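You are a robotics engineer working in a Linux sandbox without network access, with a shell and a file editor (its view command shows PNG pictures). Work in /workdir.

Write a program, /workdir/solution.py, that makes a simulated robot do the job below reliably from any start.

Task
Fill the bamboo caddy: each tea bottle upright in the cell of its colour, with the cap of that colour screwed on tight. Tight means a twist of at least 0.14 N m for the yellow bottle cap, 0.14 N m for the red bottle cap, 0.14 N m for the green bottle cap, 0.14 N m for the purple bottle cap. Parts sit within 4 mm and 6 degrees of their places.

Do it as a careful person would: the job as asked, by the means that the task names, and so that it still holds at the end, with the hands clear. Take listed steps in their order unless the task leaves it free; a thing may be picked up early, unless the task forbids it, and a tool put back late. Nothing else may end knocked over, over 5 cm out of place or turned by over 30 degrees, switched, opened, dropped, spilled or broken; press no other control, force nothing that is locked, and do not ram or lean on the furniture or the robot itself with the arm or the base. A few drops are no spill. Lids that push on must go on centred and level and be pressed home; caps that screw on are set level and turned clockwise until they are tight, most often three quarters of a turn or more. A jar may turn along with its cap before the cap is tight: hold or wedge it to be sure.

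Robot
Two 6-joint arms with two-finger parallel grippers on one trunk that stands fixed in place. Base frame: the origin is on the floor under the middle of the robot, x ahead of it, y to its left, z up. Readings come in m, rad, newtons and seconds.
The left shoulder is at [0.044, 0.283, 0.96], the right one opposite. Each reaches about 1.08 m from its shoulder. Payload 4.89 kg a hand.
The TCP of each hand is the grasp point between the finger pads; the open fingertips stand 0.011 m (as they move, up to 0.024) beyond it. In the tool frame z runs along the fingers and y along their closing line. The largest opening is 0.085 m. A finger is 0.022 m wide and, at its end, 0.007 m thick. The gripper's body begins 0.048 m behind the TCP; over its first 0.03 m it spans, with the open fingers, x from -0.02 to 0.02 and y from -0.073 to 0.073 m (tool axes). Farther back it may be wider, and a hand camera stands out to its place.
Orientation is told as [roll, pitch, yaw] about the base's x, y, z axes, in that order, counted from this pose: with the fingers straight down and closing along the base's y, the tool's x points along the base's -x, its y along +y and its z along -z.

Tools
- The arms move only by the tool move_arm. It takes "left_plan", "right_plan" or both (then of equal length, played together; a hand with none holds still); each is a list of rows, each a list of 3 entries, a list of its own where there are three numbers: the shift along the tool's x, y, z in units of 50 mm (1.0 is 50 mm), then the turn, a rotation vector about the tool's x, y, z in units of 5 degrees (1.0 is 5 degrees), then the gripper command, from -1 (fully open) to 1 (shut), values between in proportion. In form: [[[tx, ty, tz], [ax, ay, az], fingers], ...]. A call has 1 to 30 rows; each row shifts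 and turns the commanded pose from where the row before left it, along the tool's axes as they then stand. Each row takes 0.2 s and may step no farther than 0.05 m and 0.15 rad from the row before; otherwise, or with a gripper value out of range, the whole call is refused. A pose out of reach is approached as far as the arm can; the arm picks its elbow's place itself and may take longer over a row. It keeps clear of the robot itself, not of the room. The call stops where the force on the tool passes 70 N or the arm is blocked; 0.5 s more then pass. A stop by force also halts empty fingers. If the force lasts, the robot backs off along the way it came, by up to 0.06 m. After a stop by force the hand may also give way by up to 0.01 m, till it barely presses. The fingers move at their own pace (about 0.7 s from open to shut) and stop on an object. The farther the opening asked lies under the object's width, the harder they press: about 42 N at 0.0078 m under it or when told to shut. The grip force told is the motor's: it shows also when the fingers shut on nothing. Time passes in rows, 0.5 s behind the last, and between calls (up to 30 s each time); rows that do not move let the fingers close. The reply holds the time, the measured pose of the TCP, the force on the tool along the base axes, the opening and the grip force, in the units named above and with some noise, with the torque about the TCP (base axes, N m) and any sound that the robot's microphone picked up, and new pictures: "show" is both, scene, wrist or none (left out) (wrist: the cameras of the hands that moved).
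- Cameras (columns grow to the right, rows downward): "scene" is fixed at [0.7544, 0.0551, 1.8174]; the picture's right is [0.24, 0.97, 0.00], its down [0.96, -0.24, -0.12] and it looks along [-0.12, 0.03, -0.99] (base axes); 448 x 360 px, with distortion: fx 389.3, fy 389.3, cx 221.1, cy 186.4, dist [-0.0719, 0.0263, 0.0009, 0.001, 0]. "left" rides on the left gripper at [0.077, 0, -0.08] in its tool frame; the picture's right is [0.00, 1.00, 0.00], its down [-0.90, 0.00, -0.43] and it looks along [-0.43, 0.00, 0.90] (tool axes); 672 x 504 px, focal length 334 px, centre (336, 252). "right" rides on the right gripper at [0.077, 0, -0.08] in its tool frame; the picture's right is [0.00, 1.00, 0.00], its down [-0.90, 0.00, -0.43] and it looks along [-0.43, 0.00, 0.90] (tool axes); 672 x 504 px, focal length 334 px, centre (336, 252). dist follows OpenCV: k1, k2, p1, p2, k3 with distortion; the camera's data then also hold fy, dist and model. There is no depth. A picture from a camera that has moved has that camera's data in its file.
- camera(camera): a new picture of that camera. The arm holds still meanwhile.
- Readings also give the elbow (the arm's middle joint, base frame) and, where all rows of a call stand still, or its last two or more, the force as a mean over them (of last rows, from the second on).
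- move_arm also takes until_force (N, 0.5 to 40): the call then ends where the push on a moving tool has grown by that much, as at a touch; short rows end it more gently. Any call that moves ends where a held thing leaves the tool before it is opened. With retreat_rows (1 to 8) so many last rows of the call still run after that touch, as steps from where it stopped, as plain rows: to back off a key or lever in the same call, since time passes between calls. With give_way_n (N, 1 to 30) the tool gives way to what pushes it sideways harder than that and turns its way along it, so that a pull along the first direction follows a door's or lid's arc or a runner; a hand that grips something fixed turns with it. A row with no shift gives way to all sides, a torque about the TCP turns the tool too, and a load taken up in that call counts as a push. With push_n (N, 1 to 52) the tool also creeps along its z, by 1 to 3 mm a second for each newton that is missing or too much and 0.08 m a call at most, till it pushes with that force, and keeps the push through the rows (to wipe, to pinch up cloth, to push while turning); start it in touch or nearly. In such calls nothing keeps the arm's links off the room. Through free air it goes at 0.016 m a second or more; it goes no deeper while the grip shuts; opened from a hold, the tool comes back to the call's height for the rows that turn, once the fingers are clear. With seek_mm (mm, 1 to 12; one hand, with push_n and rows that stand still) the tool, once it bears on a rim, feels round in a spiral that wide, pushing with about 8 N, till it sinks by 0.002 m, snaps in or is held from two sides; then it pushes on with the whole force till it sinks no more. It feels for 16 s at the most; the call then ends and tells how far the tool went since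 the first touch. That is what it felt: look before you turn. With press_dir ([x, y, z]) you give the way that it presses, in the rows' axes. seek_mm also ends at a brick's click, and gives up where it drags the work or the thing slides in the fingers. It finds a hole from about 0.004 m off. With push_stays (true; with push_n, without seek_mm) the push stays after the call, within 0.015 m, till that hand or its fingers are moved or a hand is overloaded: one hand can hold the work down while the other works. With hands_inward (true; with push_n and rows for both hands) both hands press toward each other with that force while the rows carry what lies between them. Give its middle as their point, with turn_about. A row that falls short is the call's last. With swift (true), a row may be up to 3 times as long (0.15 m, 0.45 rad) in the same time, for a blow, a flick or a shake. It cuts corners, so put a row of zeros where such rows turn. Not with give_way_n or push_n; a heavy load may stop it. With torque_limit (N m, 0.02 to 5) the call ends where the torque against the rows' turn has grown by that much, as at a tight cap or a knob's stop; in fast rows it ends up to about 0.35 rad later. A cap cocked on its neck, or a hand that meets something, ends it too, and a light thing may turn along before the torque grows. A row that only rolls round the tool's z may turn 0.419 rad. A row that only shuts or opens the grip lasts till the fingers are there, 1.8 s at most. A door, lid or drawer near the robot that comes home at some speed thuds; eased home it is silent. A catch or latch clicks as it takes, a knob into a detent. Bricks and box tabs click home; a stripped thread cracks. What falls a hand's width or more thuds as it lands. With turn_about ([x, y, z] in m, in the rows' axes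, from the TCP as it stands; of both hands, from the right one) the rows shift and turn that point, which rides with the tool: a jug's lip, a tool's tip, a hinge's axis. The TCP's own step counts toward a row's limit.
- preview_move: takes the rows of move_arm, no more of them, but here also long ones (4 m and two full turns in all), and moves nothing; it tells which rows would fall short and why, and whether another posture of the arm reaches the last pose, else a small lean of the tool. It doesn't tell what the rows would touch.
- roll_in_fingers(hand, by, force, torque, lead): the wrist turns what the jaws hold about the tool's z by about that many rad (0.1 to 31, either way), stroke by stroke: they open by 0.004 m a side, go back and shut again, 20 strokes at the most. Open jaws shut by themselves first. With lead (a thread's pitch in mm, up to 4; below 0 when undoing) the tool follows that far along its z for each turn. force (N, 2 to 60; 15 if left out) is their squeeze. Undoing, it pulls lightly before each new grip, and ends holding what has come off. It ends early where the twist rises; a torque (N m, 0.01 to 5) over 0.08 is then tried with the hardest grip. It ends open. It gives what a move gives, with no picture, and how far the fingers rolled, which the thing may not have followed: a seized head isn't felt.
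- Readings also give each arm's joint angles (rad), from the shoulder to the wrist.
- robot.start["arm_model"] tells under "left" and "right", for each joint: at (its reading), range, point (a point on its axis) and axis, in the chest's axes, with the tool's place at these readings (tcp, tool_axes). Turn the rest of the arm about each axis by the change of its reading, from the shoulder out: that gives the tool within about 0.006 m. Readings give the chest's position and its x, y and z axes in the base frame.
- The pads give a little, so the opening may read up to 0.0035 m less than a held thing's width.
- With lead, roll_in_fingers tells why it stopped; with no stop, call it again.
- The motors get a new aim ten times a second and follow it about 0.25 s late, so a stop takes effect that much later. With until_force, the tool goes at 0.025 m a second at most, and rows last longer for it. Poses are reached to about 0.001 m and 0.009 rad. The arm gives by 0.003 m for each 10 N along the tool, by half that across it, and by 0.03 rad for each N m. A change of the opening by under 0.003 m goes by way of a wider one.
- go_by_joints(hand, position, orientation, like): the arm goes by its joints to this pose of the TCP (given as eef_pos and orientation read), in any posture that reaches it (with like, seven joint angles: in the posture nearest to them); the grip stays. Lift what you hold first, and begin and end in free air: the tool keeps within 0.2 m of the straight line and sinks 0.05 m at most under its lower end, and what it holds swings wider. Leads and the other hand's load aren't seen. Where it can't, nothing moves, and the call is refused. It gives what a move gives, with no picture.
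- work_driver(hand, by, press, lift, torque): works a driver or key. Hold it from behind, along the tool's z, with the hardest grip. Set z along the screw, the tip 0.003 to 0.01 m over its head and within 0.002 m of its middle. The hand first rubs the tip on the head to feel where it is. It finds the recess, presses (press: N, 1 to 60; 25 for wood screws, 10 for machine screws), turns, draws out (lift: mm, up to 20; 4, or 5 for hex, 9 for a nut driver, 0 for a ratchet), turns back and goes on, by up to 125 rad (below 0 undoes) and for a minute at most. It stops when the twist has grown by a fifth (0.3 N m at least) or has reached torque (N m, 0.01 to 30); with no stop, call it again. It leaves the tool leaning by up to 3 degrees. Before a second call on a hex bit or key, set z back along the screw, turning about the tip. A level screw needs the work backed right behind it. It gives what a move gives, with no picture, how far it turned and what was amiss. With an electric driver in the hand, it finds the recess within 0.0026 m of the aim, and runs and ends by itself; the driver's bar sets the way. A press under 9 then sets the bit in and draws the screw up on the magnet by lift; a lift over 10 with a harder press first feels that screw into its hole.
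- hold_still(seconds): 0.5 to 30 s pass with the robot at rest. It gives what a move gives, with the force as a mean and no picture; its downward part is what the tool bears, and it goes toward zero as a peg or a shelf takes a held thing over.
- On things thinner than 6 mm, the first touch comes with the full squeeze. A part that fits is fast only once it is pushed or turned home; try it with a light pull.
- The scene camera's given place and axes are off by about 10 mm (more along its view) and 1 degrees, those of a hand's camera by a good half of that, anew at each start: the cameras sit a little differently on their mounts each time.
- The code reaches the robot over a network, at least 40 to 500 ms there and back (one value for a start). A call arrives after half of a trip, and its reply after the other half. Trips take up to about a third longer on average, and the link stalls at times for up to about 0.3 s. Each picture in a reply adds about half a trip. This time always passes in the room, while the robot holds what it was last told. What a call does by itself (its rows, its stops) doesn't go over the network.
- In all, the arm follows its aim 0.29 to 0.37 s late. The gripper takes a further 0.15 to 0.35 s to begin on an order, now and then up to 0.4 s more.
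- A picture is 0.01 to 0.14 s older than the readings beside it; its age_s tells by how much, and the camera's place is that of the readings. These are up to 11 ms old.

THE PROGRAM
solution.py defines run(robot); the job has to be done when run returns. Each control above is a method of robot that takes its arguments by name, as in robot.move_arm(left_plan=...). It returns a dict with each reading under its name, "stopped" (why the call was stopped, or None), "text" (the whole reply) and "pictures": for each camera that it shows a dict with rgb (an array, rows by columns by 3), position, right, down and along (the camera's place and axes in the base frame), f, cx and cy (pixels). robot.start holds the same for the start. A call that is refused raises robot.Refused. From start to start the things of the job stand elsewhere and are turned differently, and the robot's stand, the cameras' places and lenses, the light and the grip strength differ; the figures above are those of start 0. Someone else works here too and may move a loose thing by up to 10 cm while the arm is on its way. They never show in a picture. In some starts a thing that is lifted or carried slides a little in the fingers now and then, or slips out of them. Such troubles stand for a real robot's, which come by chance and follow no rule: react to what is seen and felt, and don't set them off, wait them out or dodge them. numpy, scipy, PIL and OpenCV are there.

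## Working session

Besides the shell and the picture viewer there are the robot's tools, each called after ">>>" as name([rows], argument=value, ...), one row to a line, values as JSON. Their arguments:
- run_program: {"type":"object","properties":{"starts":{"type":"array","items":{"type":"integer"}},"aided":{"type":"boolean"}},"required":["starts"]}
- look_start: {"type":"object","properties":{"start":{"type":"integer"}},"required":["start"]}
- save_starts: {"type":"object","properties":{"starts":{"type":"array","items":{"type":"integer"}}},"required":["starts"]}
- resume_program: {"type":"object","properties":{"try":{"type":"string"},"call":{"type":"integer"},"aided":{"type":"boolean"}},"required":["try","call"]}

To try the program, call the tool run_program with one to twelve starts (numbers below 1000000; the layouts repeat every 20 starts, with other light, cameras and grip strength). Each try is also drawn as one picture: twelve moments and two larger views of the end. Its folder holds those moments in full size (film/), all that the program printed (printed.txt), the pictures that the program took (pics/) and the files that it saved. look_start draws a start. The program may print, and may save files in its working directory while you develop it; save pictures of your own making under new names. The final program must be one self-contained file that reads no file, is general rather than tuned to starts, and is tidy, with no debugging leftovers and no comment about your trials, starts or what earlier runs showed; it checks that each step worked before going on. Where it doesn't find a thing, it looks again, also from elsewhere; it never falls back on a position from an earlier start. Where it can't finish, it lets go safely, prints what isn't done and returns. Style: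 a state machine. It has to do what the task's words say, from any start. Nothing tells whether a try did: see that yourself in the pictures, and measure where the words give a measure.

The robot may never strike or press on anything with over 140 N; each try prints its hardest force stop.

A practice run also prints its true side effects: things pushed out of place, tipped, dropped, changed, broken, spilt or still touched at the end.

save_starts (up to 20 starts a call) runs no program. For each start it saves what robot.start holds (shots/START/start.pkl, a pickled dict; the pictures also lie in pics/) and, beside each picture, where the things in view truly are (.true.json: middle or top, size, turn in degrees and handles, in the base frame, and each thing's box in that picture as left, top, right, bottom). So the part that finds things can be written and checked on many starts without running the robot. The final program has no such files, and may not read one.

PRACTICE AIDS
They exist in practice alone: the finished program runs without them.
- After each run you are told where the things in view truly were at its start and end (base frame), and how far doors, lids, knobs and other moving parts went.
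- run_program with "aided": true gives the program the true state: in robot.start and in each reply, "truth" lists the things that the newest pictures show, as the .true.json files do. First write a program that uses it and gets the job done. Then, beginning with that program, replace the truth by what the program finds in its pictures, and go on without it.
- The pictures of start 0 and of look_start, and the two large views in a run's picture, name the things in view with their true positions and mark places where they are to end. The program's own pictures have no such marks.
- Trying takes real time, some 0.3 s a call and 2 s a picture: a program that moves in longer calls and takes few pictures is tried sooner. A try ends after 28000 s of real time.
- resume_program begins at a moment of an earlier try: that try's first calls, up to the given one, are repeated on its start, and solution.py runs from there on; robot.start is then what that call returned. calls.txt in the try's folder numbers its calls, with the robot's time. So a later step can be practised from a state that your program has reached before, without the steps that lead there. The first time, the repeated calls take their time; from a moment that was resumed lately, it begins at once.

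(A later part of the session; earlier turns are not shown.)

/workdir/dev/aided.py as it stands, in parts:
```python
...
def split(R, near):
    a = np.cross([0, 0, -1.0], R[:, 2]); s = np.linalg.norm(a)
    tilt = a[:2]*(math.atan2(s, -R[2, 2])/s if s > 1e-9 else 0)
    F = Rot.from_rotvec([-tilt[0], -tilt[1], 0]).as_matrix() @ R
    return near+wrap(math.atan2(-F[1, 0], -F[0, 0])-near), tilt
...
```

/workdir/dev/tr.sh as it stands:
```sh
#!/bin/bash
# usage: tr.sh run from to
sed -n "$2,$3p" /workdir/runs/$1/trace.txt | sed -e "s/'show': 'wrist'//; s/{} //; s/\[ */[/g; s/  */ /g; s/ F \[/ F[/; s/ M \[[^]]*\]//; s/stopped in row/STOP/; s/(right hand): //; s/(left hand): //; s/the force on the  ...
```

>>> run_program(starts=[96,97,98,102,105,108,111,119], aided=true)

```text
start 96: the program ran to its end; ended at 1122 s after 380 calls; force stops 0; side effects: none; picture: runs/016_start96/film.png
truly, at the start (base frame, m): bamboo bottle caddy middle [0.709, 0.104, 0.826], turned -85.0 degrees; chrysanthemum tea bottle middle [0.718, 0.328, 0.872], turned -86.0 degrees; hawthorn tea bottle middle [0.601, 0.406, 0.874], turned -102.0 degrees; mint tea bottle middle [0.603, 0.322, 0.874], turned 133.0 degrees; mulberry tea bottle middle [0.734, 0.423, 0.873], turned 171.0 degrees; yellow bottle cap middle [0.576, -0.099, 0.817], turned -94.0 degrees; red bottle cap middle [0.647, -0.18, 0.817], turned -94.0 degrees; green bottle cap middle [0.667, -0.09, 0.819], turned -5.0 degrees; purple bottle cap middle [0.57, -0.158, 0.817], turned 67.0 degrees; cap board middle [0.611, -0.14, 0.805], turned -94.0 degrees; kitchen scale tare button middle [0.814, -0.17, 0.819], slid to -0.0 (shut 0.0, open 0.002); bottle board middle [0.67, 0.371, 0.805],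 turned -90.0 degrees; kitchen scale middle [0.9, -0.115, 0.809], turned -90.0 degrees; dish cloth middle [0.884, 0.101, 0.803]
truly, at the end (base frame, m): bamboo bottle caddy middle [0.698, 0.039, 0.826], turned -85.0 degrees; chrysanthemum tea bottle middle [0.538, 0.19, 0.824], turned 69.0 degrees; hawthorn tea bottle middle [0.696, 0.072, 0.874], turned -174.0 degrees; mint tea bottle middle [0.7, 0.004, 0.874], turned 95.0 degrees; mulberry tea bottle middle [0.705, -0.064, 0.874], turned -85.0 degrees; yellow bottle cap middle [0.52, 0.134, 0.824], turned -18.0 degrees; red bottle cap middle [0.524, 0.015, 0.821], turned 28.0 degrees; green bottle cap middle [0.7, 0.004, 0.937], turned 131.0 degrees; purple bottle cap middle [0.705, -0.064, 0.933], turned 132.0 degrees; bottle board middle [0.67, 0.371, 0.805], turned -90.0 degrees; cap board middle [0.6, -0.164, 0.805], turned -102.0 degrees
truly, parts that move: kitchen scale tare button slides from 0 (shut) to 2 (open) mm: -0 at the start, -0 to -0 on the way, -0 at the end; kettle switch turns from 0 (shut) to 14 (open) degrees: 0 at the start, 0 to 0 on the way, 0 at the end; kettle lid turns from 0 (shut) to 82 (open) degrees: -0 at the start, -0 to -0 on the way, -0 at the end
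Not done: yellow bottle, yellow cap, red cap, green cap

start 97: the program ran to its end; ended at 1350 s after 451 calls; force stops 0; side effects: none; picture: runs/016_start97/film.png
truly, at the start (base frame, m): bamboo bottle caddy middle [0.702, 0.014, 0.826], turned -87.0 degrees; chrysanthemum tea bottle middle [0.791, 0.261, 0.872], turned -90.0 degrees; hawthorn tea bottle middle [0.694, 0.348, 0.872], turned -89.0 degrees; mint tea bottle middle [0.679, 0.26, 0.873], turned 72.0 degrees; mulberry tea bottle middle [0.776, 0.35, 0.872], turned 157.0 degrees; yellow bottle cap middle [0.644, -0.201, 0.817], turned -101.0 degrees; red bottle cap middle [0.723, -0.266, 0.817], turned -95.0 degrees; green bottle cap middle [0.703, -0.207, 0.817], turned -101.0 degrees; purple bottle cap middle [0.647, -0.26, 0.817], turned -95.0 degrees; bottle board middle [0.746, 0.307, 0.805], turned -94.0 degrees; cap board middle [0.688, -0.225, 0.805], turned -95.0 degrees; rock sugar tub middle [0.95, 0.19, 0.835], turned -87.0 degrees
truly, at the end (base frame, m): bamboo bottle caddy middle [0.702, 0.014, 0.826], turned -87.0 degrees; chrysanthemum tea bottle middle [0.696, 0.116, 0.874], turned -180.0 degrees; hawthorn tea bottle middle [0.7, 0.048, 0.874], turned -180.0 degrees; mint tea bottle middle [0.762, 0.203, 0.831], turned 62.0 degrees; mulberry tea bottle middle [0.708, -0.088, 0.874], turned -180.0 degrees; yellow bottle cap middle [0.696, 0.116, 0.933], turned -31.0 degrees; red bottle cap middle [0.7, 0.048, 0.933], turned -97.0 degrees; green bottle cap middle [0.703, -0.207, 0.817], turned -101.0 degrees; purple bottle cap middle [0.708, -0.088, 0.933], turned 132.0 degrees; cap board middle [0.688, -0.225, 0.805], turned -95.0 degrees
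truly, parts that move: kitchen scale tare button slides from 0 (shut) to 2 (open) mm: -0 at the start, -0 to -0 on the way, -0 at the end; kettle switch turns from 0 (shut) to 14 (open) degrees: 0 at the start, 0 to 0 on the way, 0 at the end
Not done: green bottle, yellow cap, green cap

start 98: the program ran to its end; ended at 1715 s after 505 calls; force stops 0; side effects: none; picture: runs/016_start98/film.png
truly, at the start (base frame, m): bamboo bottle caddy middle [0.616, 0.096, 0.826], turned -67.0 degrees; chrysanthemum tea bottle middle [0.672, 0.321, 0.874], turned 36.0 degrees; hawthorn tea bottle middle [0.555, 0.404, 0.874], turned -97.0 degrees; mint tea bottle middle [0.593, 0.299, 0.874], turned 98.0 degrees; mulberry tea bottle middle [0.648, 0.391, 0.872], turned -32.0 degrees; yellow bottle cap middle [0.535, -0.13, 0.819], turned 0.0 degrees; red bottle cap middle [0.611, -0.226, 0.817], turned -89.0 degrees; green bottle cap middle [0.609, -0.15, 0.817], turned -89.0 degrees; purple bottle cap middle [0.548, -0.242, 0.818], turned -108.0 degrees; cap board middle [0.572, -0.189, 0.805], turned -89.0 degrees; kitchen scale tare button middle [0.764, -0.22, 0.819], slid to -0.0 (shut 0.0, open 0.002); bottle board middle [0.605, 0.361, 0.805], turned -74.0 degrees; kitchen scale middle [0.85, -0.165, 0.809], turned -90.0 degrees; rock sugar tub middle [0.85, 0.24, 0.835], turned -87.0 degrees; dish cloth middle [0.834, 0.051, 0.803]
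truly, at the end (base frame, m): bamboo bottle caddy middle [0.616, 0.096, 0.826], turned -67.0 degrees; chrysanthemum tea bottle middle [0.577, 0.19, 0.874], turned -70.0 degrees; hawthorn tea bottle middle [0.603, 0.127, 0.874], turned -160.0 degrees; mint tea bottle middle [0.629, 0.065, 0.874], turned -70.0 degrees; mulberry tea bottle middle [0.656, 0.002, 0.874], turned -71.0 degrees; yellow bottle cap middle [0.577, 0.19, 0.933], turned -116.0 degrees; red bottle cap middle [0.603, 0.127, 0.933], turned -6.0 degrees; green bottle cap middle [0.629, 0.065, 0.933], turned -80.0 degrees; purple bottle cap middle [0.656, 0.002, 0.933], turned 103.0 degrees; bottle board middle [0.605, 0.361, 0.805], turned -74.0 degrees; cap board middle [0.572, -0.189, 0.805], turned -89.0 degrees
truly, parts that move: kitchen scale tare button slides from 0 (shut) to 2 (open) mm: -0 at the start, -0 to -0 on the way, -0 at the end; kettle switch turns from 0 (shut) to 14 (open) degrees: 0 at the start, 0 to 0 on the way, 0 at the end
All four bottles stand in their cells with their caps tight.

start 102: the program ran to its end; ended at 1775 s after 552 calls; force stops 0; side effects: none; picture: runs/016_start102/film.png
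truly, at the start (base frame, m): bamboo bottle caddy middle [0.825, 0.063, 0.826], turned -89.0 degrees; chrysanthemum tea bottle middle [0.815, 0.345, 0.872], turned 119.0 degrees; hawthorn tea bottle middle [0.711, 0.381, 0.872], turned -70.0 degrees; mint tea bottle middle [0.716, 0.31, 0.872], turned -72.0 degrees; mulberry tea bottle middle [0.799, 0.418, 0.872], turned -80.0 degrees; yellow bottle cap middle [0.714, -0.14, 0.818], turned 130.0 degrees; red bottle cap middle [0.819, -0.21, 0.817], turned -134.0 degrees; green bottle cap middle [0.783, -0.138, 0.817], turned -18.0 degrees; purple bottle cap middle [0.732, -0.216, 0.817], turned -89.0 degrees; cap board middle [0.769, -0.177, 0.805], turned -89.0 degrees; bottle board middle [0.763, 0.364, 0.805], turned -76.0 degrees
truly, at the end (base frame, m): bamboo bottle caddy middle [0.828, 0.063, 0.826], turned -90.0 degrees; chrysanthemum tea bottle middle [0.829, 0.165, 0.874], turned -3.0 degrees; hawthorn tea bottle middle [0.829, 0.097, 0.874], turned 178.0 degrees; mint tea bottle middle [0.828, 0.029, 0.874], turned 177.0 degrees; mulberry tea bottle middle [0.828, -0.039, 0.874], turned 87.0 degrees; yellow bottle cap middle [0.829, 0.165, 0.933], turned -50.0 degrees; red bottle cap middle [0.829, 0.097, 0.933], turned 164.0 degrees; green bottle cap middle [0.828, 0.029, 0.932], turned 105.0 degrees; purple bottle cap middle [0.828, -0.039, 0.932], turned -33.0 degrees
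truly, parts that move: kitchen scale tare button slides from 0 (shut) to 2 (open) mm: -0 at the start, -0 to -0 on the way, -0 at the end; kettle switch turns from 0 (shut) to 14 (open) degrees: 0 at the start, 0 to 0 on the way, 0 at the end; kettle lid turns from 0 (shut) to 82 (open) degrees: -0 at the start, -0 to -0 on the way, -0 at the end
All four bottles stand in their cells with their caps tight.

start 105: the program ran to its end; ended at 1224 s after 386 calls; force stops 0; side effects: cap yellow on the floor; picture: runs/016_start105/film.png
truly, at the start (base frame, m): bamboo bottle caddy middle [0.744, 0.076, 0.826], turned -48.0 degrees; chrysanthemum tea bottle middle [0.789, 0.292, 0.874], turned -12.0 degrees; hawthorn tea bottle middle [0.708, 0.412, 0.872], turned -105.0 degrees; mint tea bottle middle [0.691, 0.328, 0.872], turned -97.0 degrees; mulberry tea bottle middle [0.802, 0.393, 0.872], turned -105.0 degrees; yellow bottle cap middle [0.701, -0.12, 0.818], turned 151.0 degrees; red bottle cap middle [0.759, -0.207, 0.817], turned -44.0 degrees; green bottle cap middle [0.766, -0.134, 0.817], turned -89.0 degrees; purple bottle cap middle [0.692, -0.211, 0.817], turned -89.0 degrees; bottle board middle [0.746, 0.36, 0.805], turned -101.0 degrees; cap board middle [0.729, -0.173, 0.805], turned -89.0 degrees
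truly, at the end (base frame, m): bamboo bottle caddy middle [0.744, 0.077, 0.826], turned -48.0 degrees; chrysanthemum tea bottle middle [0.677, 0.152, 0.874], turned -48.0 degrees; hawthorn tea bottle middle [0.722, 0.102, 0.874], turned 129.0 degrees; mint tea bottle middle [0.767, 0.051, 0.874], turned -141.0 degrees; mulberry tea bottle middle [0.813, 0.001, 0.874], turned -141.0 degrees; yellow bottle cap middle [0.715, 0.108, 0.009], turned 138.0 degrees; red bottle cap middle [0.722, 0.102, 0.933], turned 133.0 degrees; green bottle cap middle [0.767, 0.051, 0.933], turned -72.0 degrees; purple bottle cap middle [0.813, 0.001, 0.932], turned -18.0 degrees; bottle board middle [0.746, 0.36, 0.805], turned -101.0 degrees
truly, parts that move: kitchen scale tare button slides from 0 (shut) to 2 (open) mm: -0 at the start, -0 to -0 on the way, -0 at the end; kettle switch turns from 0 (shut) to 14 (open) degrees: 0 at the start, 0 to 0 on the way, 0 at the end; kettle lid turns from 0 (shut) to 82 (open) degrees: -0 at the start, -0 to -0 on the way, -0 at the end
Not done: yellow cap

start 108: the program ran to its end; ended at 1223 s after 434 calls; force stops 0; side effects: none; picture: runs/016_start108/film.png
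truly, at the start (base frame, m): bamboo bottle caddy middle [0.801, 0.057, 0.826], turned -99.0 degrees; chrysanthemum tea bottle middle [0.822, 0.284, 0.872], turned -105.0 degrees; hawthorn tea bottle middle [0.758, 0.364, 0.873], turned 150.0 degrees; mint tea bottle middle [0.73, 0.27, 0.872], turned -86.0 degrees; mulberry tea bottle middle [0.832, 0.368, 0.873], turned 89.0 degrees; yellow bottle cap middle [0.686, -0.156, 0.817], turned -142.0 degrees; red bottle cap middle [0.783, -0.229, 0.818], turned 108.0 degrees; green bottle cap middle [0.77, -0.15, 0.817], turned -93.0 degrees; purple bottle cap middle [0.69, -0.223, 0.817], turned -93.0 degrees; cap board middle [0.73, -0.187, 0.805], turned -93.0 degrees; bottle board middle [0.778, 0.313, 0.805], turned -90.0 degrees
truly, at the end (base frame, m): bamboo bottle caddy middle [0.802, 0.057, 0.826], turned -99.0 degrees; chrysanthemum tea bottle middle [0.817, 0.158, 0.874], turned 78.0 degrees; hawthorn tea bottle middle [0.807, 0.091, 0.874], turned 78.0 degrees; mint tea bottle middle [0.796, 0.023, 0.874], turned -12.0 degrees; mulberry tea bottle middle [0.786, -0.044, 0.874], turned -12.0 degrees; yellow bottle cap middle [0.817, 0.158, 0.933], turned -64.0 degrees; red bottle cap middle [0.807, 0.091, 0.932], turned -35.0 degrees; green bottle cap middle [0.796, 0.023, 0.932], turned -122.0 degrees; purple bottle cap middle [0.786, -0.044, 0.932], turned -25.0 degrees
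truly, parts that move: kitchen scale tare button slides from 0 (shut) to 2 (open) mm: -0 at the start, -0 to -0 on the way, -0 at the end; kettle switch turns from 0 (shut) to 14 (open) degrees: 0 at the start, 0 to 0 on the way, 0 at the end
All four bottles stand in their cells with their caps tight.

start 111: the program ran to its end; ended at 1161 s after 397 calls; force stops 0; side effects: none; picture: runs/016_start111/film.png
truly, at the start (base frame, m): bamboo bottle caddy middle [0.719, 0.042, 0.826], turned -96.0 degrees; chrysanthemum tea bottle middle [0.753, 0.278, 0.872], turned -83.0 degrees; hawthorn tea bottle middle [0.653, 0.359, 0.872], turned -91.0 degrees; mint tea bottle middle [0.677, 0.285, 0.872], turned -82.0 degrees; mulberry tea bottle middle [0.749, 0.364, 0.872], turned -91.0 degrees; yellow bottle cap middle [0.707, -0.165, 0.817], turned -89.0 degrees; red bottle cap middle [0.785, -0.239, 0.817], turned -89.0 degrees; green bottle cap middle [0.789, -0.172, 0.817], turned 129.0 degrees; purple bottle cap middle [0.709, -0.241, 0.817], turned -89.0 degrees; bottle board middle [0.703, 0.319, 0.805], turned -87.0 degrees; cap board middle [0.746, -0.202, 0.805], turned -89.0 degrees; kitchen scale tare button middle [0.864, -0.27, 0.819], slid to -0.0 (shut 0.0, open 0.002)
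truly, at the end (base frame, m): bamboo bottle caddy middle [0.719, 0.042, 0.826], turned -97.0 degrees; chrysanthemum tea bottle middle [0.731, 0.144, 0.874], turned 170.0 degrees; hawthorn tea bottle middle [0.723, 0.076, 0.874], turned 170.0 degrees; mint tea bottle middle [0.715, 0.009, 0.874], turned -99.0 degrees; mulberry tea bottle middle [0.64, 0.073, 0.824], turned 87.0 degrees; yellow bottle cap middle [0.731, 0.144, 0.932], turned 108.0 degrees; red bottle cap middle [0.723, 0.076, 0.933], turned 23.0 degrees; green bottle cap middle [0.715, 0.009, 0.933], turned -166.0 degrees; purple bottle cap middle [0.709, -0.241, 0.817], turned -89.0 degrees; bottle board middle [0.703, 0.319, 0.805], turned -87.0 degrees
truly, parts that move: kitchen scale tare button slides from 0 (shut) to 2 (open) mm: -0 at the start, -0 to -0 on the way, -0 at the end; kettle switch turns from 0 (shut) to 14 (open) degrees: 0 at the start, 0 to 0 on the way, 0 at the end; kettle lid turns from 0 (shut) to 82 (open) degrees: -0 at the start, -0 to -0 on the way, -0 at the end
Not done: purple bottle, purple cap

start 119: the program did not end by itself; ended at 10500 s after 3184 calls; force stops 0; side effects: none; picture: runs/016_start119/film.png
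truly, at the start (base frame, m): bamboo bottle caddy middle [0.832, 0.086, 0.826], turned -88.0 degrees; chrysanthemum tea bottle middle [0.807, 0.283, 0.873], turned -150.0 degrees; hawthorn tea bottle middle [0.743, 0.385, 0.872], turned -100.0 degrees; mint tea bottle middle [0.72, 0.291, 0.873], turned 57.0 degrees; mulberry tea bottle middle [0.822, 0.355, 0.872], turned 93.0 degrees; yellow bottle cap middle [0.785, -0.128, 0.817], turned -81.0 degrees; red bottle cap middle [0.866, -0.207, 0.818], turned -56.0 degrees; green bottle cap middle [0.87, -0.099, 0.819], turned 116.0 degrees; purple bottle cap middle [0.797, -0.203, 0.817], turned -81.0 degrees; bottle board middle [0.786, 0.337, 0.805], turned -96.0 degrees; cap board middle [0.828, -0.159, 0.805], turned -81.0 degrees
truly, at the end (base frame, m): bamboo bottle caddy middle [0.832, 0.086, 0.826], turned -88.0 degrees; chrysanthemum tea bottle middle [0.829, 0.188, 0.874], turned -179.0 degrees; hawthorn tea bottle middle [0.832, 0.12, 0.874], turned -179.0 degrees; mint tea bottle middle [0.833, 0.052, 0.874], turned -2.0 degrees; mulberry tea bottle middle [0.835, -0.016, 0.874], turned 88.0 degrees; yellow bottle cap middle [0.717, 0.115, 0.809], turned -168.0 degrees; red bottle cap middle [0.755, 0.056, 0.809], turned -144.0 degrees; green bottle cap middle [0.833, 0.052, 0.933], turned 131.0 degrees; purple bottle cap middle [0.835, -0.016, 0.933], turned -13.0 degrees; cap board middle [0.828, -0.159, 0.805], turned -81.0 degrees; kitchen scale tare button middle [0.964, -0.22, 0.819], slid to -0.0 (shut 0.0, open 0.002); dish cloth middle [1.034, 0.051, 0.803]; kitchen scale middle [1.05, -0.165, 0.809], turned -90.0 degrees; bottle board middle [0.786, 0.337, 0.805], turned -96.0 degrees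; rock sugar tub middle [1.05, 0.24, 0.835], turned -87.0 degrees
truly, parts that move: kitchen scale tare button slides from 0 (shut) to 2 (open) mm: -0 at the start, -0 to -0 on the way, -0 at the end; kettle switch turns from 0 (shut) to 14 (open) degrees: 0 at the start, 0 to 0 on the way, 0 at the end
```

```bash
cd /workdir; cat > dev/st.sh <<'E'
#!/bin/bash
# compact state list: st.sh run [max]
grep -n "^==\|^!!\|TEST" /workdir/runs/$1/trace.txt | grep -v "== choose\|== recover\|== deliver\|calibrate\|survey\|take_stock" | head -${2:-200} | sed -e 's/== //; s/ bottle/B/; s/ cap/C/; s/ left$//; s/ right$//; s/!! SETBACK the/!!/; s/Setback in [a-z]*: //' | awk -F: '{split($2,a," "); if ($2 ~ /^(!!|TEST)/) printf " [%s:%s]",$1,$2; else {if (a[2]!=p) printf "\n%s %s:",$1,a[2]; p=a[2]; printf " %s",a[1]}}END{print ""}'
E
chmod +x dev/st.sh; for s in 96 97 111; do echo "--- $s"; dev/st.sh 016_start$s; done; echo "--- 119"; dev/st.sh 016_start119 75
```

```text
--- 96

42 yellowB: locate grasp [62:TEST DROP]
67 purpleB: locate grasp [83:!! purpleB slipped out] locate grasp [110:!! purpleB slipped out] locate grasp [140:TEST DROP]
145 greenB: locate grasp insert [183:!! greenB did not go into its cell] insert
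206 redB: locate grasp insert
245 purpleB: locate grasp insert
288 yellowB: locate grasp set_down locate turn_over [338:!! yellowB has moved] locate grasp set_down locate turn_over locate grasp insert
453 redC: locate grasp [475:TEST DROP]
480 greenC: locate grasp [501:TEST DROP]
506 yellowC: locate grasp seat screw [558:TEST TIGHT]
563 purpleC: locate grasp seat screw
613 greenC: locate turn_over locate turn_over locate grasp seat [712:TEST HALF]
717 yellowC: locate grasp seat [751:!! yellowB is not in its cell] seat [766:!! yellowB is not in its cell] seat [781:!! yellowB is not in its cell] seat [796:!! yellowB is not in its cell] seat [811:!! yellowB is not in its cell] seat [826:!! yellowB is not in its cell] seat [841:!! yellowB is not in its cell] seat [856:!! yellowB is not in its cell] seat [871:!! yellowB is not in its cell] seat [886:!! yellowB is not in its cell] seat [901:!! yellowB is not in its cell] seat [916:!! yellowB is not in its cell] seat [931:!! yellowB is not in its cell] seat [946:!! yellowB is not in its cell] set_down [953:!! yellowC slipped out] finish report
--- 97

42 greenB: locate grasp [61:TEST DROP]
66 purpleB: locate grasp [87:TEST DROP]
92 yellowB: locate grasp insert
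128 redB: locate grasp insert
162 purpleB: locate grasp insert
205 greenB: locate grasp [223:!! fingers did not close on the greenB] locate grasp [245:!! fingers did not close on the greenB] locate grasp [268:!! fingers did not close on the greenB] locate grasp [290:!! fingers did not close on the greenB] locate grasp [312:!! fingers did not close on the greenB] locate grasp [335:!! fingers did not close on the greenB]
341 redC: locate grasp [364:TEST DROP]
369 purpleC: locate grasp [390:TEST DROP]
395 yellowC: locate grasp seat screw [449:TEST TIGHT]
454 greenB: locate grasp [472:!! fingers did not close on the greenB]
478 redC: locate turn_over locate turn_over locate grasp seat screw
598 purpleC: locate turn_over locate turn_over locate grasp seat [700:TEST HALF]
705 yellowC: locate grasp [721:!! yellowC has moved]
727 greenB: locate grasp [745:!! fingers did not close on the greenB]
751 yellowC: locate grasp [767:!! yellowC has moved]
773 greenB: locate grasp [791:!! fingers did not close on the greenB]
797 yellowC: locate [818:!! yellowC is not where it was]
824 greenB: locate grasp [841:!! fingers did not close on the greenB]
847 purpleC: locate unscrew seat screw
916 yellowC: locate grasp [932:!! yellowC has moved]
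938 greenB: locate grasp [955:!! fingers did not close on the greenB]
961 yellowC: locate grasp [976:!! yellowC has moved]
982 greenB: locate grasp [999:!! fingers did not close on the greenB]
1005 yellowC: locate [1024:!! yellowC is not where it was] finish report
--- 111

42 redB: locate grasp [61:TEST DROP]
66 purpleB: locate grasp [87:TEST DROP]
92 yellowB: locate grasp insert
126 greenB: locate grasp insert
161 redB: locate grasp insert
198 purpleB: locate
210 yellowC: locate grasp seat screw [269:TEST TIGHT]
274 redC: locate grasp [295:TEST DROP]
300 greenC: locate grasp seat screw
349 purpleB: locate grasp [362:!! purpleB cannot be gripped where it is] locate grasp [380:!! purpleB cannot be gripped where it is]
386 redC: locate turn_over locate turn_over [441:!! redC slipped out] locate turn_over locate turn_over locate grasp seat [539:TEST HALF]
544 purpleB: locate grasp [557:!! purpleB cannot be gripped where it is]
563 yellowC: locate [584:!! yellowC is not where it was] search locate unscrew seat screw
666 purpleB: locate grasp [677:!! purpleB cannot be gripped where it is] locate grasp [694:!! purpleB cannot be gripped where it is] locate grasp [711:!! purpleB cannot be gripped where it is] locate grasp [728:!! purpleB cannot be gripped where it is]
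734 redC: locate unscrew seat screw
799 purpleB: locate grasp [809:!! purpleB cannot be gripped where it is] locate grasp [825:!! purpleB cannot be gripped where it is] locate grasp [841:!! purpleB cannot be gripped where it is] locate grasp [857:!! purpleB cannot be gripped where it is] locate grasp [873:!! purpleB cannot be gripped where it is] locate grasp [889:!! purpleB cannot be gripped where it is] locate grasp [905:!! purpleB cannot be gripped where it is] locate grasp [921:!! purpleB cannot be gripped where it is]
927 None: inspect finish report
--- 119

42 greenB: locate grasp [62:TEST DROP]
67 redB: locate grasp [87:TEST DROP]
92 yellowB: locate grasp insert
129 purpleB: locate grasp [143:!! purpleB slipped out] locate grasp set_down locate grasp insert
217 redB: locate grasp insert
260 greenB: locate grasp insert
297 yellowC: locate grasp [319:TEST DROP]
324 redC: locate grasp [344:TEST DROP]
349 purpleC: locate grasp seat screw [397:TEST TIGHT]
402 greenC: locate grasp set_down [427:!! hand did not find bare table] set_down locate grasp seat screw
493 yellowC: locate
505 redC: locate
517 yellowC: locate
529 redC: locate
541 yellowC: locate
553 redC: locate
565 yellowC: locate
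577 redC: locate
589 yellowC: locate
601 redC: locate
613 yellowC: locate
625 redC: locate
637 yellowC: locate
649 redC: locate
661 yellowC: locate
673 redC: locate
685 yellowC: locate
697 redC: locate
709 yellowC: locate
721 redC: locate
733 yellowC: locate
745 redC: locate
757 yellowC: locate
769 redC: locate
781 yellowC: locate
793 redC: locate
805 yellowC: locate
817 redC: locate
829 yellowC: locate
841 redC: locate
853 yellowC: locate
```

```bash
cd /workdir && W=170 dev/tr.sh 016_start96 717 737 | grep -v "pic "; grep -n "caddy \[" runs/016_start96/trace.txt | sed -e 's/  */ /g' | cut -c1-100 | sed -n '9,22p'; echo; W=170 dev/tr.sh 016_start97 205 246 | grep -v "pic "; echo; W=170 dev/tr.sh 016_start97 705 722 | grep -v "pic "; W=170 dev/tr.sh 016_start111 563 586 | grep  "yellow\|=="
```

```text
== locate yellow cap left
 965.5 l n20 [0.7224, 0.1911, 1.1212] [-0.002, 0.0, -0.143] F[-0.4, -0.9, 0.6] w 0.0664 
 find red cap 0.33 at [0.6894 -0.0243 0.8229] tilt 89.7 brg 2 err [165.4 -39.3 1.9] true tilt 90 yaw 28.0
 find green cap 0.8 at [0.7081 0.0631 0.9384] tilt 0.3 err [-0.9 0.1 1.4] true tilt 0 yaw 127.0
 find yellow cap 0.68 at [0.6989 0.1985 0.9379] tilt 1.1 err [-1.1 0.5 4.9] true tilt 0 yaw 13.0
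 968.8 l n8 [0.7392, 0.2661, 1.0878] [-0.447, 0.003, -0.143] F[0.7, 0.3, 0.3] w 0.0664 
 972.1 l n11 [0.7194, 0.1209, 1.088] [0.449, 0.003, -0.137] F[0.9, -0.5, -0.6] w 0.0664 
 tri yellow cap 0.68 at [0.7006 0.1985 0.9366] tilt 20.7 err [0.6 0.5 3.6] true tilt 0 yaw 13.0
== grasp yellow cap left
 976.0 l n9 [0.7012, 0.1994, 0.9866] [0.0, 0.0, 0.464] F[1.0, -0.3, 0.9] w 0.0582 
 977.2 l n2 {, 'until_force': 6} [0.7015, 0.1986, 0.9868] [0.0, 0.0, 0.463] F[0.3, 0.4, -0.7] w 0.0582 
 fit yellow cap 0.65 at [0.6987 0.1977 0.9343] tilt 19.9 err [-1.3 -0.3 1.3] true tilt 0 yaw 13.0
 978.6 l n1 [0.6994, 0.1988, 0.9847] [0.0, -0.002, 0.417] F[0.3, 0.6, 0.0] w 0.0582 
 979.7 l n1 [0.6991, 0.1975, 0.9838] [0.0, -0.002, 0.409] F[-0.2, -0.2, 0.2] w 0.0582 
 982.1 l n8 {'until_force': 6} [0.698, 0.1969, 0.9458] [0.0, 0.0, 0.409] F[0.4, -0.7, -0.2] w 0.0582 
 983.8 l n1 [0.6979, 0.1968, 0.9461] [0.0, -0.002, 0.409] F[0.4, 1.2, -0.1] w 0.0408 
 985.7 l n5 [0.6983, 0.1972, 0.9903] [0.0, 0.0, 0.409] F[-0.3, 0.9, -2.3] w 0.0408 
439: caddy [0.7062 0.0965 0.7999] -86.34 [0.81] ([0.707, 0.096, 0.826], -86.0) None
747: caddy [0.7066 0.0966 0.7999] -86.3 [0.79] ([0.707, 0.096, 0.826], -86.0) None
762: caddy [0.7066 0.0967 0.7999] -86.35 [0.82] ([0.707, 0.096, 0.826], -86.0) None
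777: caddy [0.7066 0.0965 0.7999] -86.36 [0.8] ([0.707, 0.096, 0.826], -86.0) None
792: caddy [0.7065 0.0964 0.7999] -86.26 [0.8] ([0.707, 0.096, 0.826], -86.0) None
807: caddy [0.7065 0.0964 0.7999] -86.32 [0.79] ([0.707, 0.096, 0.826], -86.0) None
822: caddy [0.7068 0.0968 0.7999] -86.24 [0.81] ([0.707, 0.096, 0.826], -86.0) None
837: caddy [0.7067 0.0968 0.7999] -86.33 [0.81] ([0.707, 0.096, 0.826], -86.0) None
852: caddy [0.7067 0.0968 0.7999] -86.32 [0.82] ([0.707, 0.096, 0.826], -86.0) None
867: caddy [0.7064 0.0964 0.7999] -86.29 [0.82] ([0.707, 0.096, 0.826], -86.0) None
882: caddy [0.7066 0.0965 0.7999] -86.3 [0.84] ([0.707, 0.096, 0.826], -86.0) None
897: caddy [0.7066 0.0965 0.7999] -86.28 [0.83] ([0.707, 0.096, 0.826], -86.0) None
912: caddy [0.7065 0.0965 0.7999] -86.25 [0.81] ([0.707, 0.096, 0.826], -86.0) None
927: caddy [0.7066 0.0963 0.7999] -86.29 [0.82] ([0.707, 0.096, 0.826], -86.0) None

== locate green bottle right
 239.8 r n16 [0.4484, -0.4199, 1.1294] [0.003, -0.002, -0.004] F[-0.7, 0.7, -0.3] w 0.0655 
 243.6 l n15 [0.7855, 0.196, 1.0142] [0.007, 0.0, -0.124] F[-0.7, 0.7, 0.3] w 0.0657 
 find green bottle 0.84 at [0.7595 0.2023 0.8296] tilt 95.8 brg -35 err [-0.5 -2.7 -1.4] true tilt 97 yaw 54.0
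 246.9 l n8 [0.7984, 0.269, 0.9905] [-0.447, 0.002, -0.12] F[0.1, 0.0, -0.1] w 0.0657 
 250.2 l n11 [0.7816, 0.127, 0.9901] [0.447, 0.0, -0.12] F[0.5, 0.4, 0.7] w 0.0657 
 tri green bottle 0.86 at [0.7602 0.2045 0.8316] tilt 97.4 brg -34 err [0.2 -0.5 0.6] true tilt 97 yaw 54.0
== grasp green bottle left
 254.2 l n8 [0.76, 0.2036, 0.9754] [0.002, 0.002, -0.597] F[0.0, 0.4, -0.2] w 0.0657 
 258.5 l n17 {, 'until_force': 6} [0.7601, 0.2051, 0.8986] [0.003, 0.004, -0.597] F[-0.3, -1.0, 0.3] w 0.0657 
 fit green bottle 0.8 at [0.761 0.2042 0.8307] tilt 97.4 brg -34 err [1. -0.8 -0.3] true tilt 97 yaw 54.0
 259.9 l n1 [0.7602, 0.2042, 0.8979] [-0.002, -0.004, -0.597] F[0.2, -0.4, -0.5] w 0.0657 
 263.2 l n12 {'until_force': 6} [0.7609, 0.2043, 0.8418] [-0.002, -0.004, -0.597] F[0.6, -0.6, -0.8] w 0.0657 
 265.4 l n1 [0.7612, 0.2041, 0.8426] [0.004, -0.007, -0.597] F[-1.1, -1.3, 2.3] w 0.0532 
!! SETBACK the fingers did not close on the green bottle
Setback in grasp: the fingers did not close on the green bottle
== recover green bottle left
 266.9 l n1 [0.7613, 0.2042, 0.8415] [0.0, -0.003, -0.597] F[-0.5, 0.6, -0.6] w 0.0704 
 269.9 l n11 [0.7617, 0.2034, 0.9907] [0.0, -0.003, -0.597] F[-1.1, -0.3, -0.7] w 0.0704 
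== choose green bottle left
== locate green bottle left
 272.6 l n6 [0.7873, 0.201, 1.0161] [-0.004, 0.004, -0.115] F[-0.1, -1.1, 0.0] w 0.0663 
 find green bottle 0.82 at [0.76 0.202 0.8296] tilt 95.3 brg -34 err [-1. -3. -1.4] true tilt 97 yaw 55.0
 276.1 l n8 [0.8001, 0.2711, 0.9898] [-0.45, 0.003, -0.117] F[-0.4, -0.5, 0.5] w 0.0663 
 279.4 l n11 [0.7825, 0.126, 0.9895] [0.45, 0.004, -0.119] F[-0.5, -0.6, 0.5] w 0.0663 
 tri green bottle 0.86 at [0.7606 0.2044 0.8313] tilt 97.1 brg -34 err [-0.4 -0.6 0.3] true tilt 97 yaw 55.0
== grasp green bottle left
 283.3 l n8 [0.7608, 0.2045, 0.974] [0.002, -0.004, -0.588] F[-0.3, 0.5, 0.3] w 0.0663 
 287.6 l n17 {, 'until_force': 6} [0.7615, 0.2039, 0.898] [0.002, -0.004, -0.588] F[0.0, -0.2, 0.4] w 0.0663 
 fit green bottle 0.8 at [0.7615 0.2045 0.8308] tilt 97.1 brg -34 err [0.5 -0.5 -0.2] true tilt 97 yaw 55.0
 291.2 l n12 {'until_force': 6} [0.7608, 0.2041, 0.8404] [0.002, -0.004, -0.588] F[-0.6, -0.2, 0.6] w 0.0663 
 293.4 l n1 [0.7611, 0.2043, 0.8418] [0.002, 0.0, -0.588] F[-1.0, 0.8, 2.8] w 0.0526 
!! SETBACK the fingers did not close on the green bottle
Setback in grasp: the fingers did not close on the green bottle

== locate yellow cap left
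 948.1 l n23 [0.7212, 0.1075, 1.1207] [0.004, 0.005, -0.255] F[0.6, -0.3, -0.3] w 0.0663 
 find green bottle 0.52 at [0.7633 0.2 0.8265] tilt 89.9 brg -33 err [2.3 -4. -4.5] true tilt 96 yaw 59.0
 find purple cap 0.93 at [0.7075 -0.0871 0.9384] tilt 0.8 err [-0.5 0.9 1.4] true tilt 0 yaw 1.0
 find yellow cap 0.62 at [0.6952 0.1162 0.9383] tilt 1.0 err [-0.8 0.2 5.3] true tilt 0 yaw -31.0
 953.0 l n8 [0.7437, 0.1794, 1.0879] [-0.45, 0.0, -0.259] F[0.0, -0.3, -0.4] w 0.0663 
 956.4 l n11 [0.707, 0.0378, 1.0886] [0.445, 0.0, -0.256] F[-0.2, -0.1, -0.3] w 0.0663 
 tri yellow cap 0.67 at [0.696 0.1156 0.9389] tilt 28.0 err [-0. -0.4 5.9] true tilt 0 yaw -31.0
== grasp yellow cap left
 960.6 l n12 [0.6951, 0.1158, 0.9906] [0.0, -0.002, -1.597] F[-0.5, 0.3, -1.1] w 0.0586 
 961.9 l n2 {, 'until_force': 6} [0.6955, 0.1159, 0.9916] [0.0, -0.002, -1.595] F[-0.3, 0.2, 0.4] w 0.0586 
 fit yellow cap 0.59 at [0.6963 0.1142 0.9379] tilt 28.2 err [0.3 -1.8 4.9] true tilt 0 yaw -31.0
!! SETBACK the yellow cap has moved
Setback in grasp: the yellow cap has moved
== locate yellow cap left
 find yellow cap 0.68 at [0.73 0.1441 0.9382] tilt 1.2 err [-1. 0.1 5.2] true tilt 0 yaw -17.0
 tri yellow cap 0.63 at [0.7312 0.1443 0.9378] tilt 30.2 err [0.2 0.3 4.8] true tilt 0 yaw -17.0
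 find yellow cap 0.7 at [0.7304 0.1438 0.9383] tilt 1.0 err [-0.6 -0.2 5.3] true tilt 0 yaw -17.0
 tri yellow cap 0.64 at [0.7305 0.1444 0.9391] tilt 32.0 err [-0.5 0.4 6.1] true tilt 0 yaw -17.0
!! SETBACK the yellow cap is not where it was
Setback in locate: the yellow cap is not where it was
== recover yellow cap left
```

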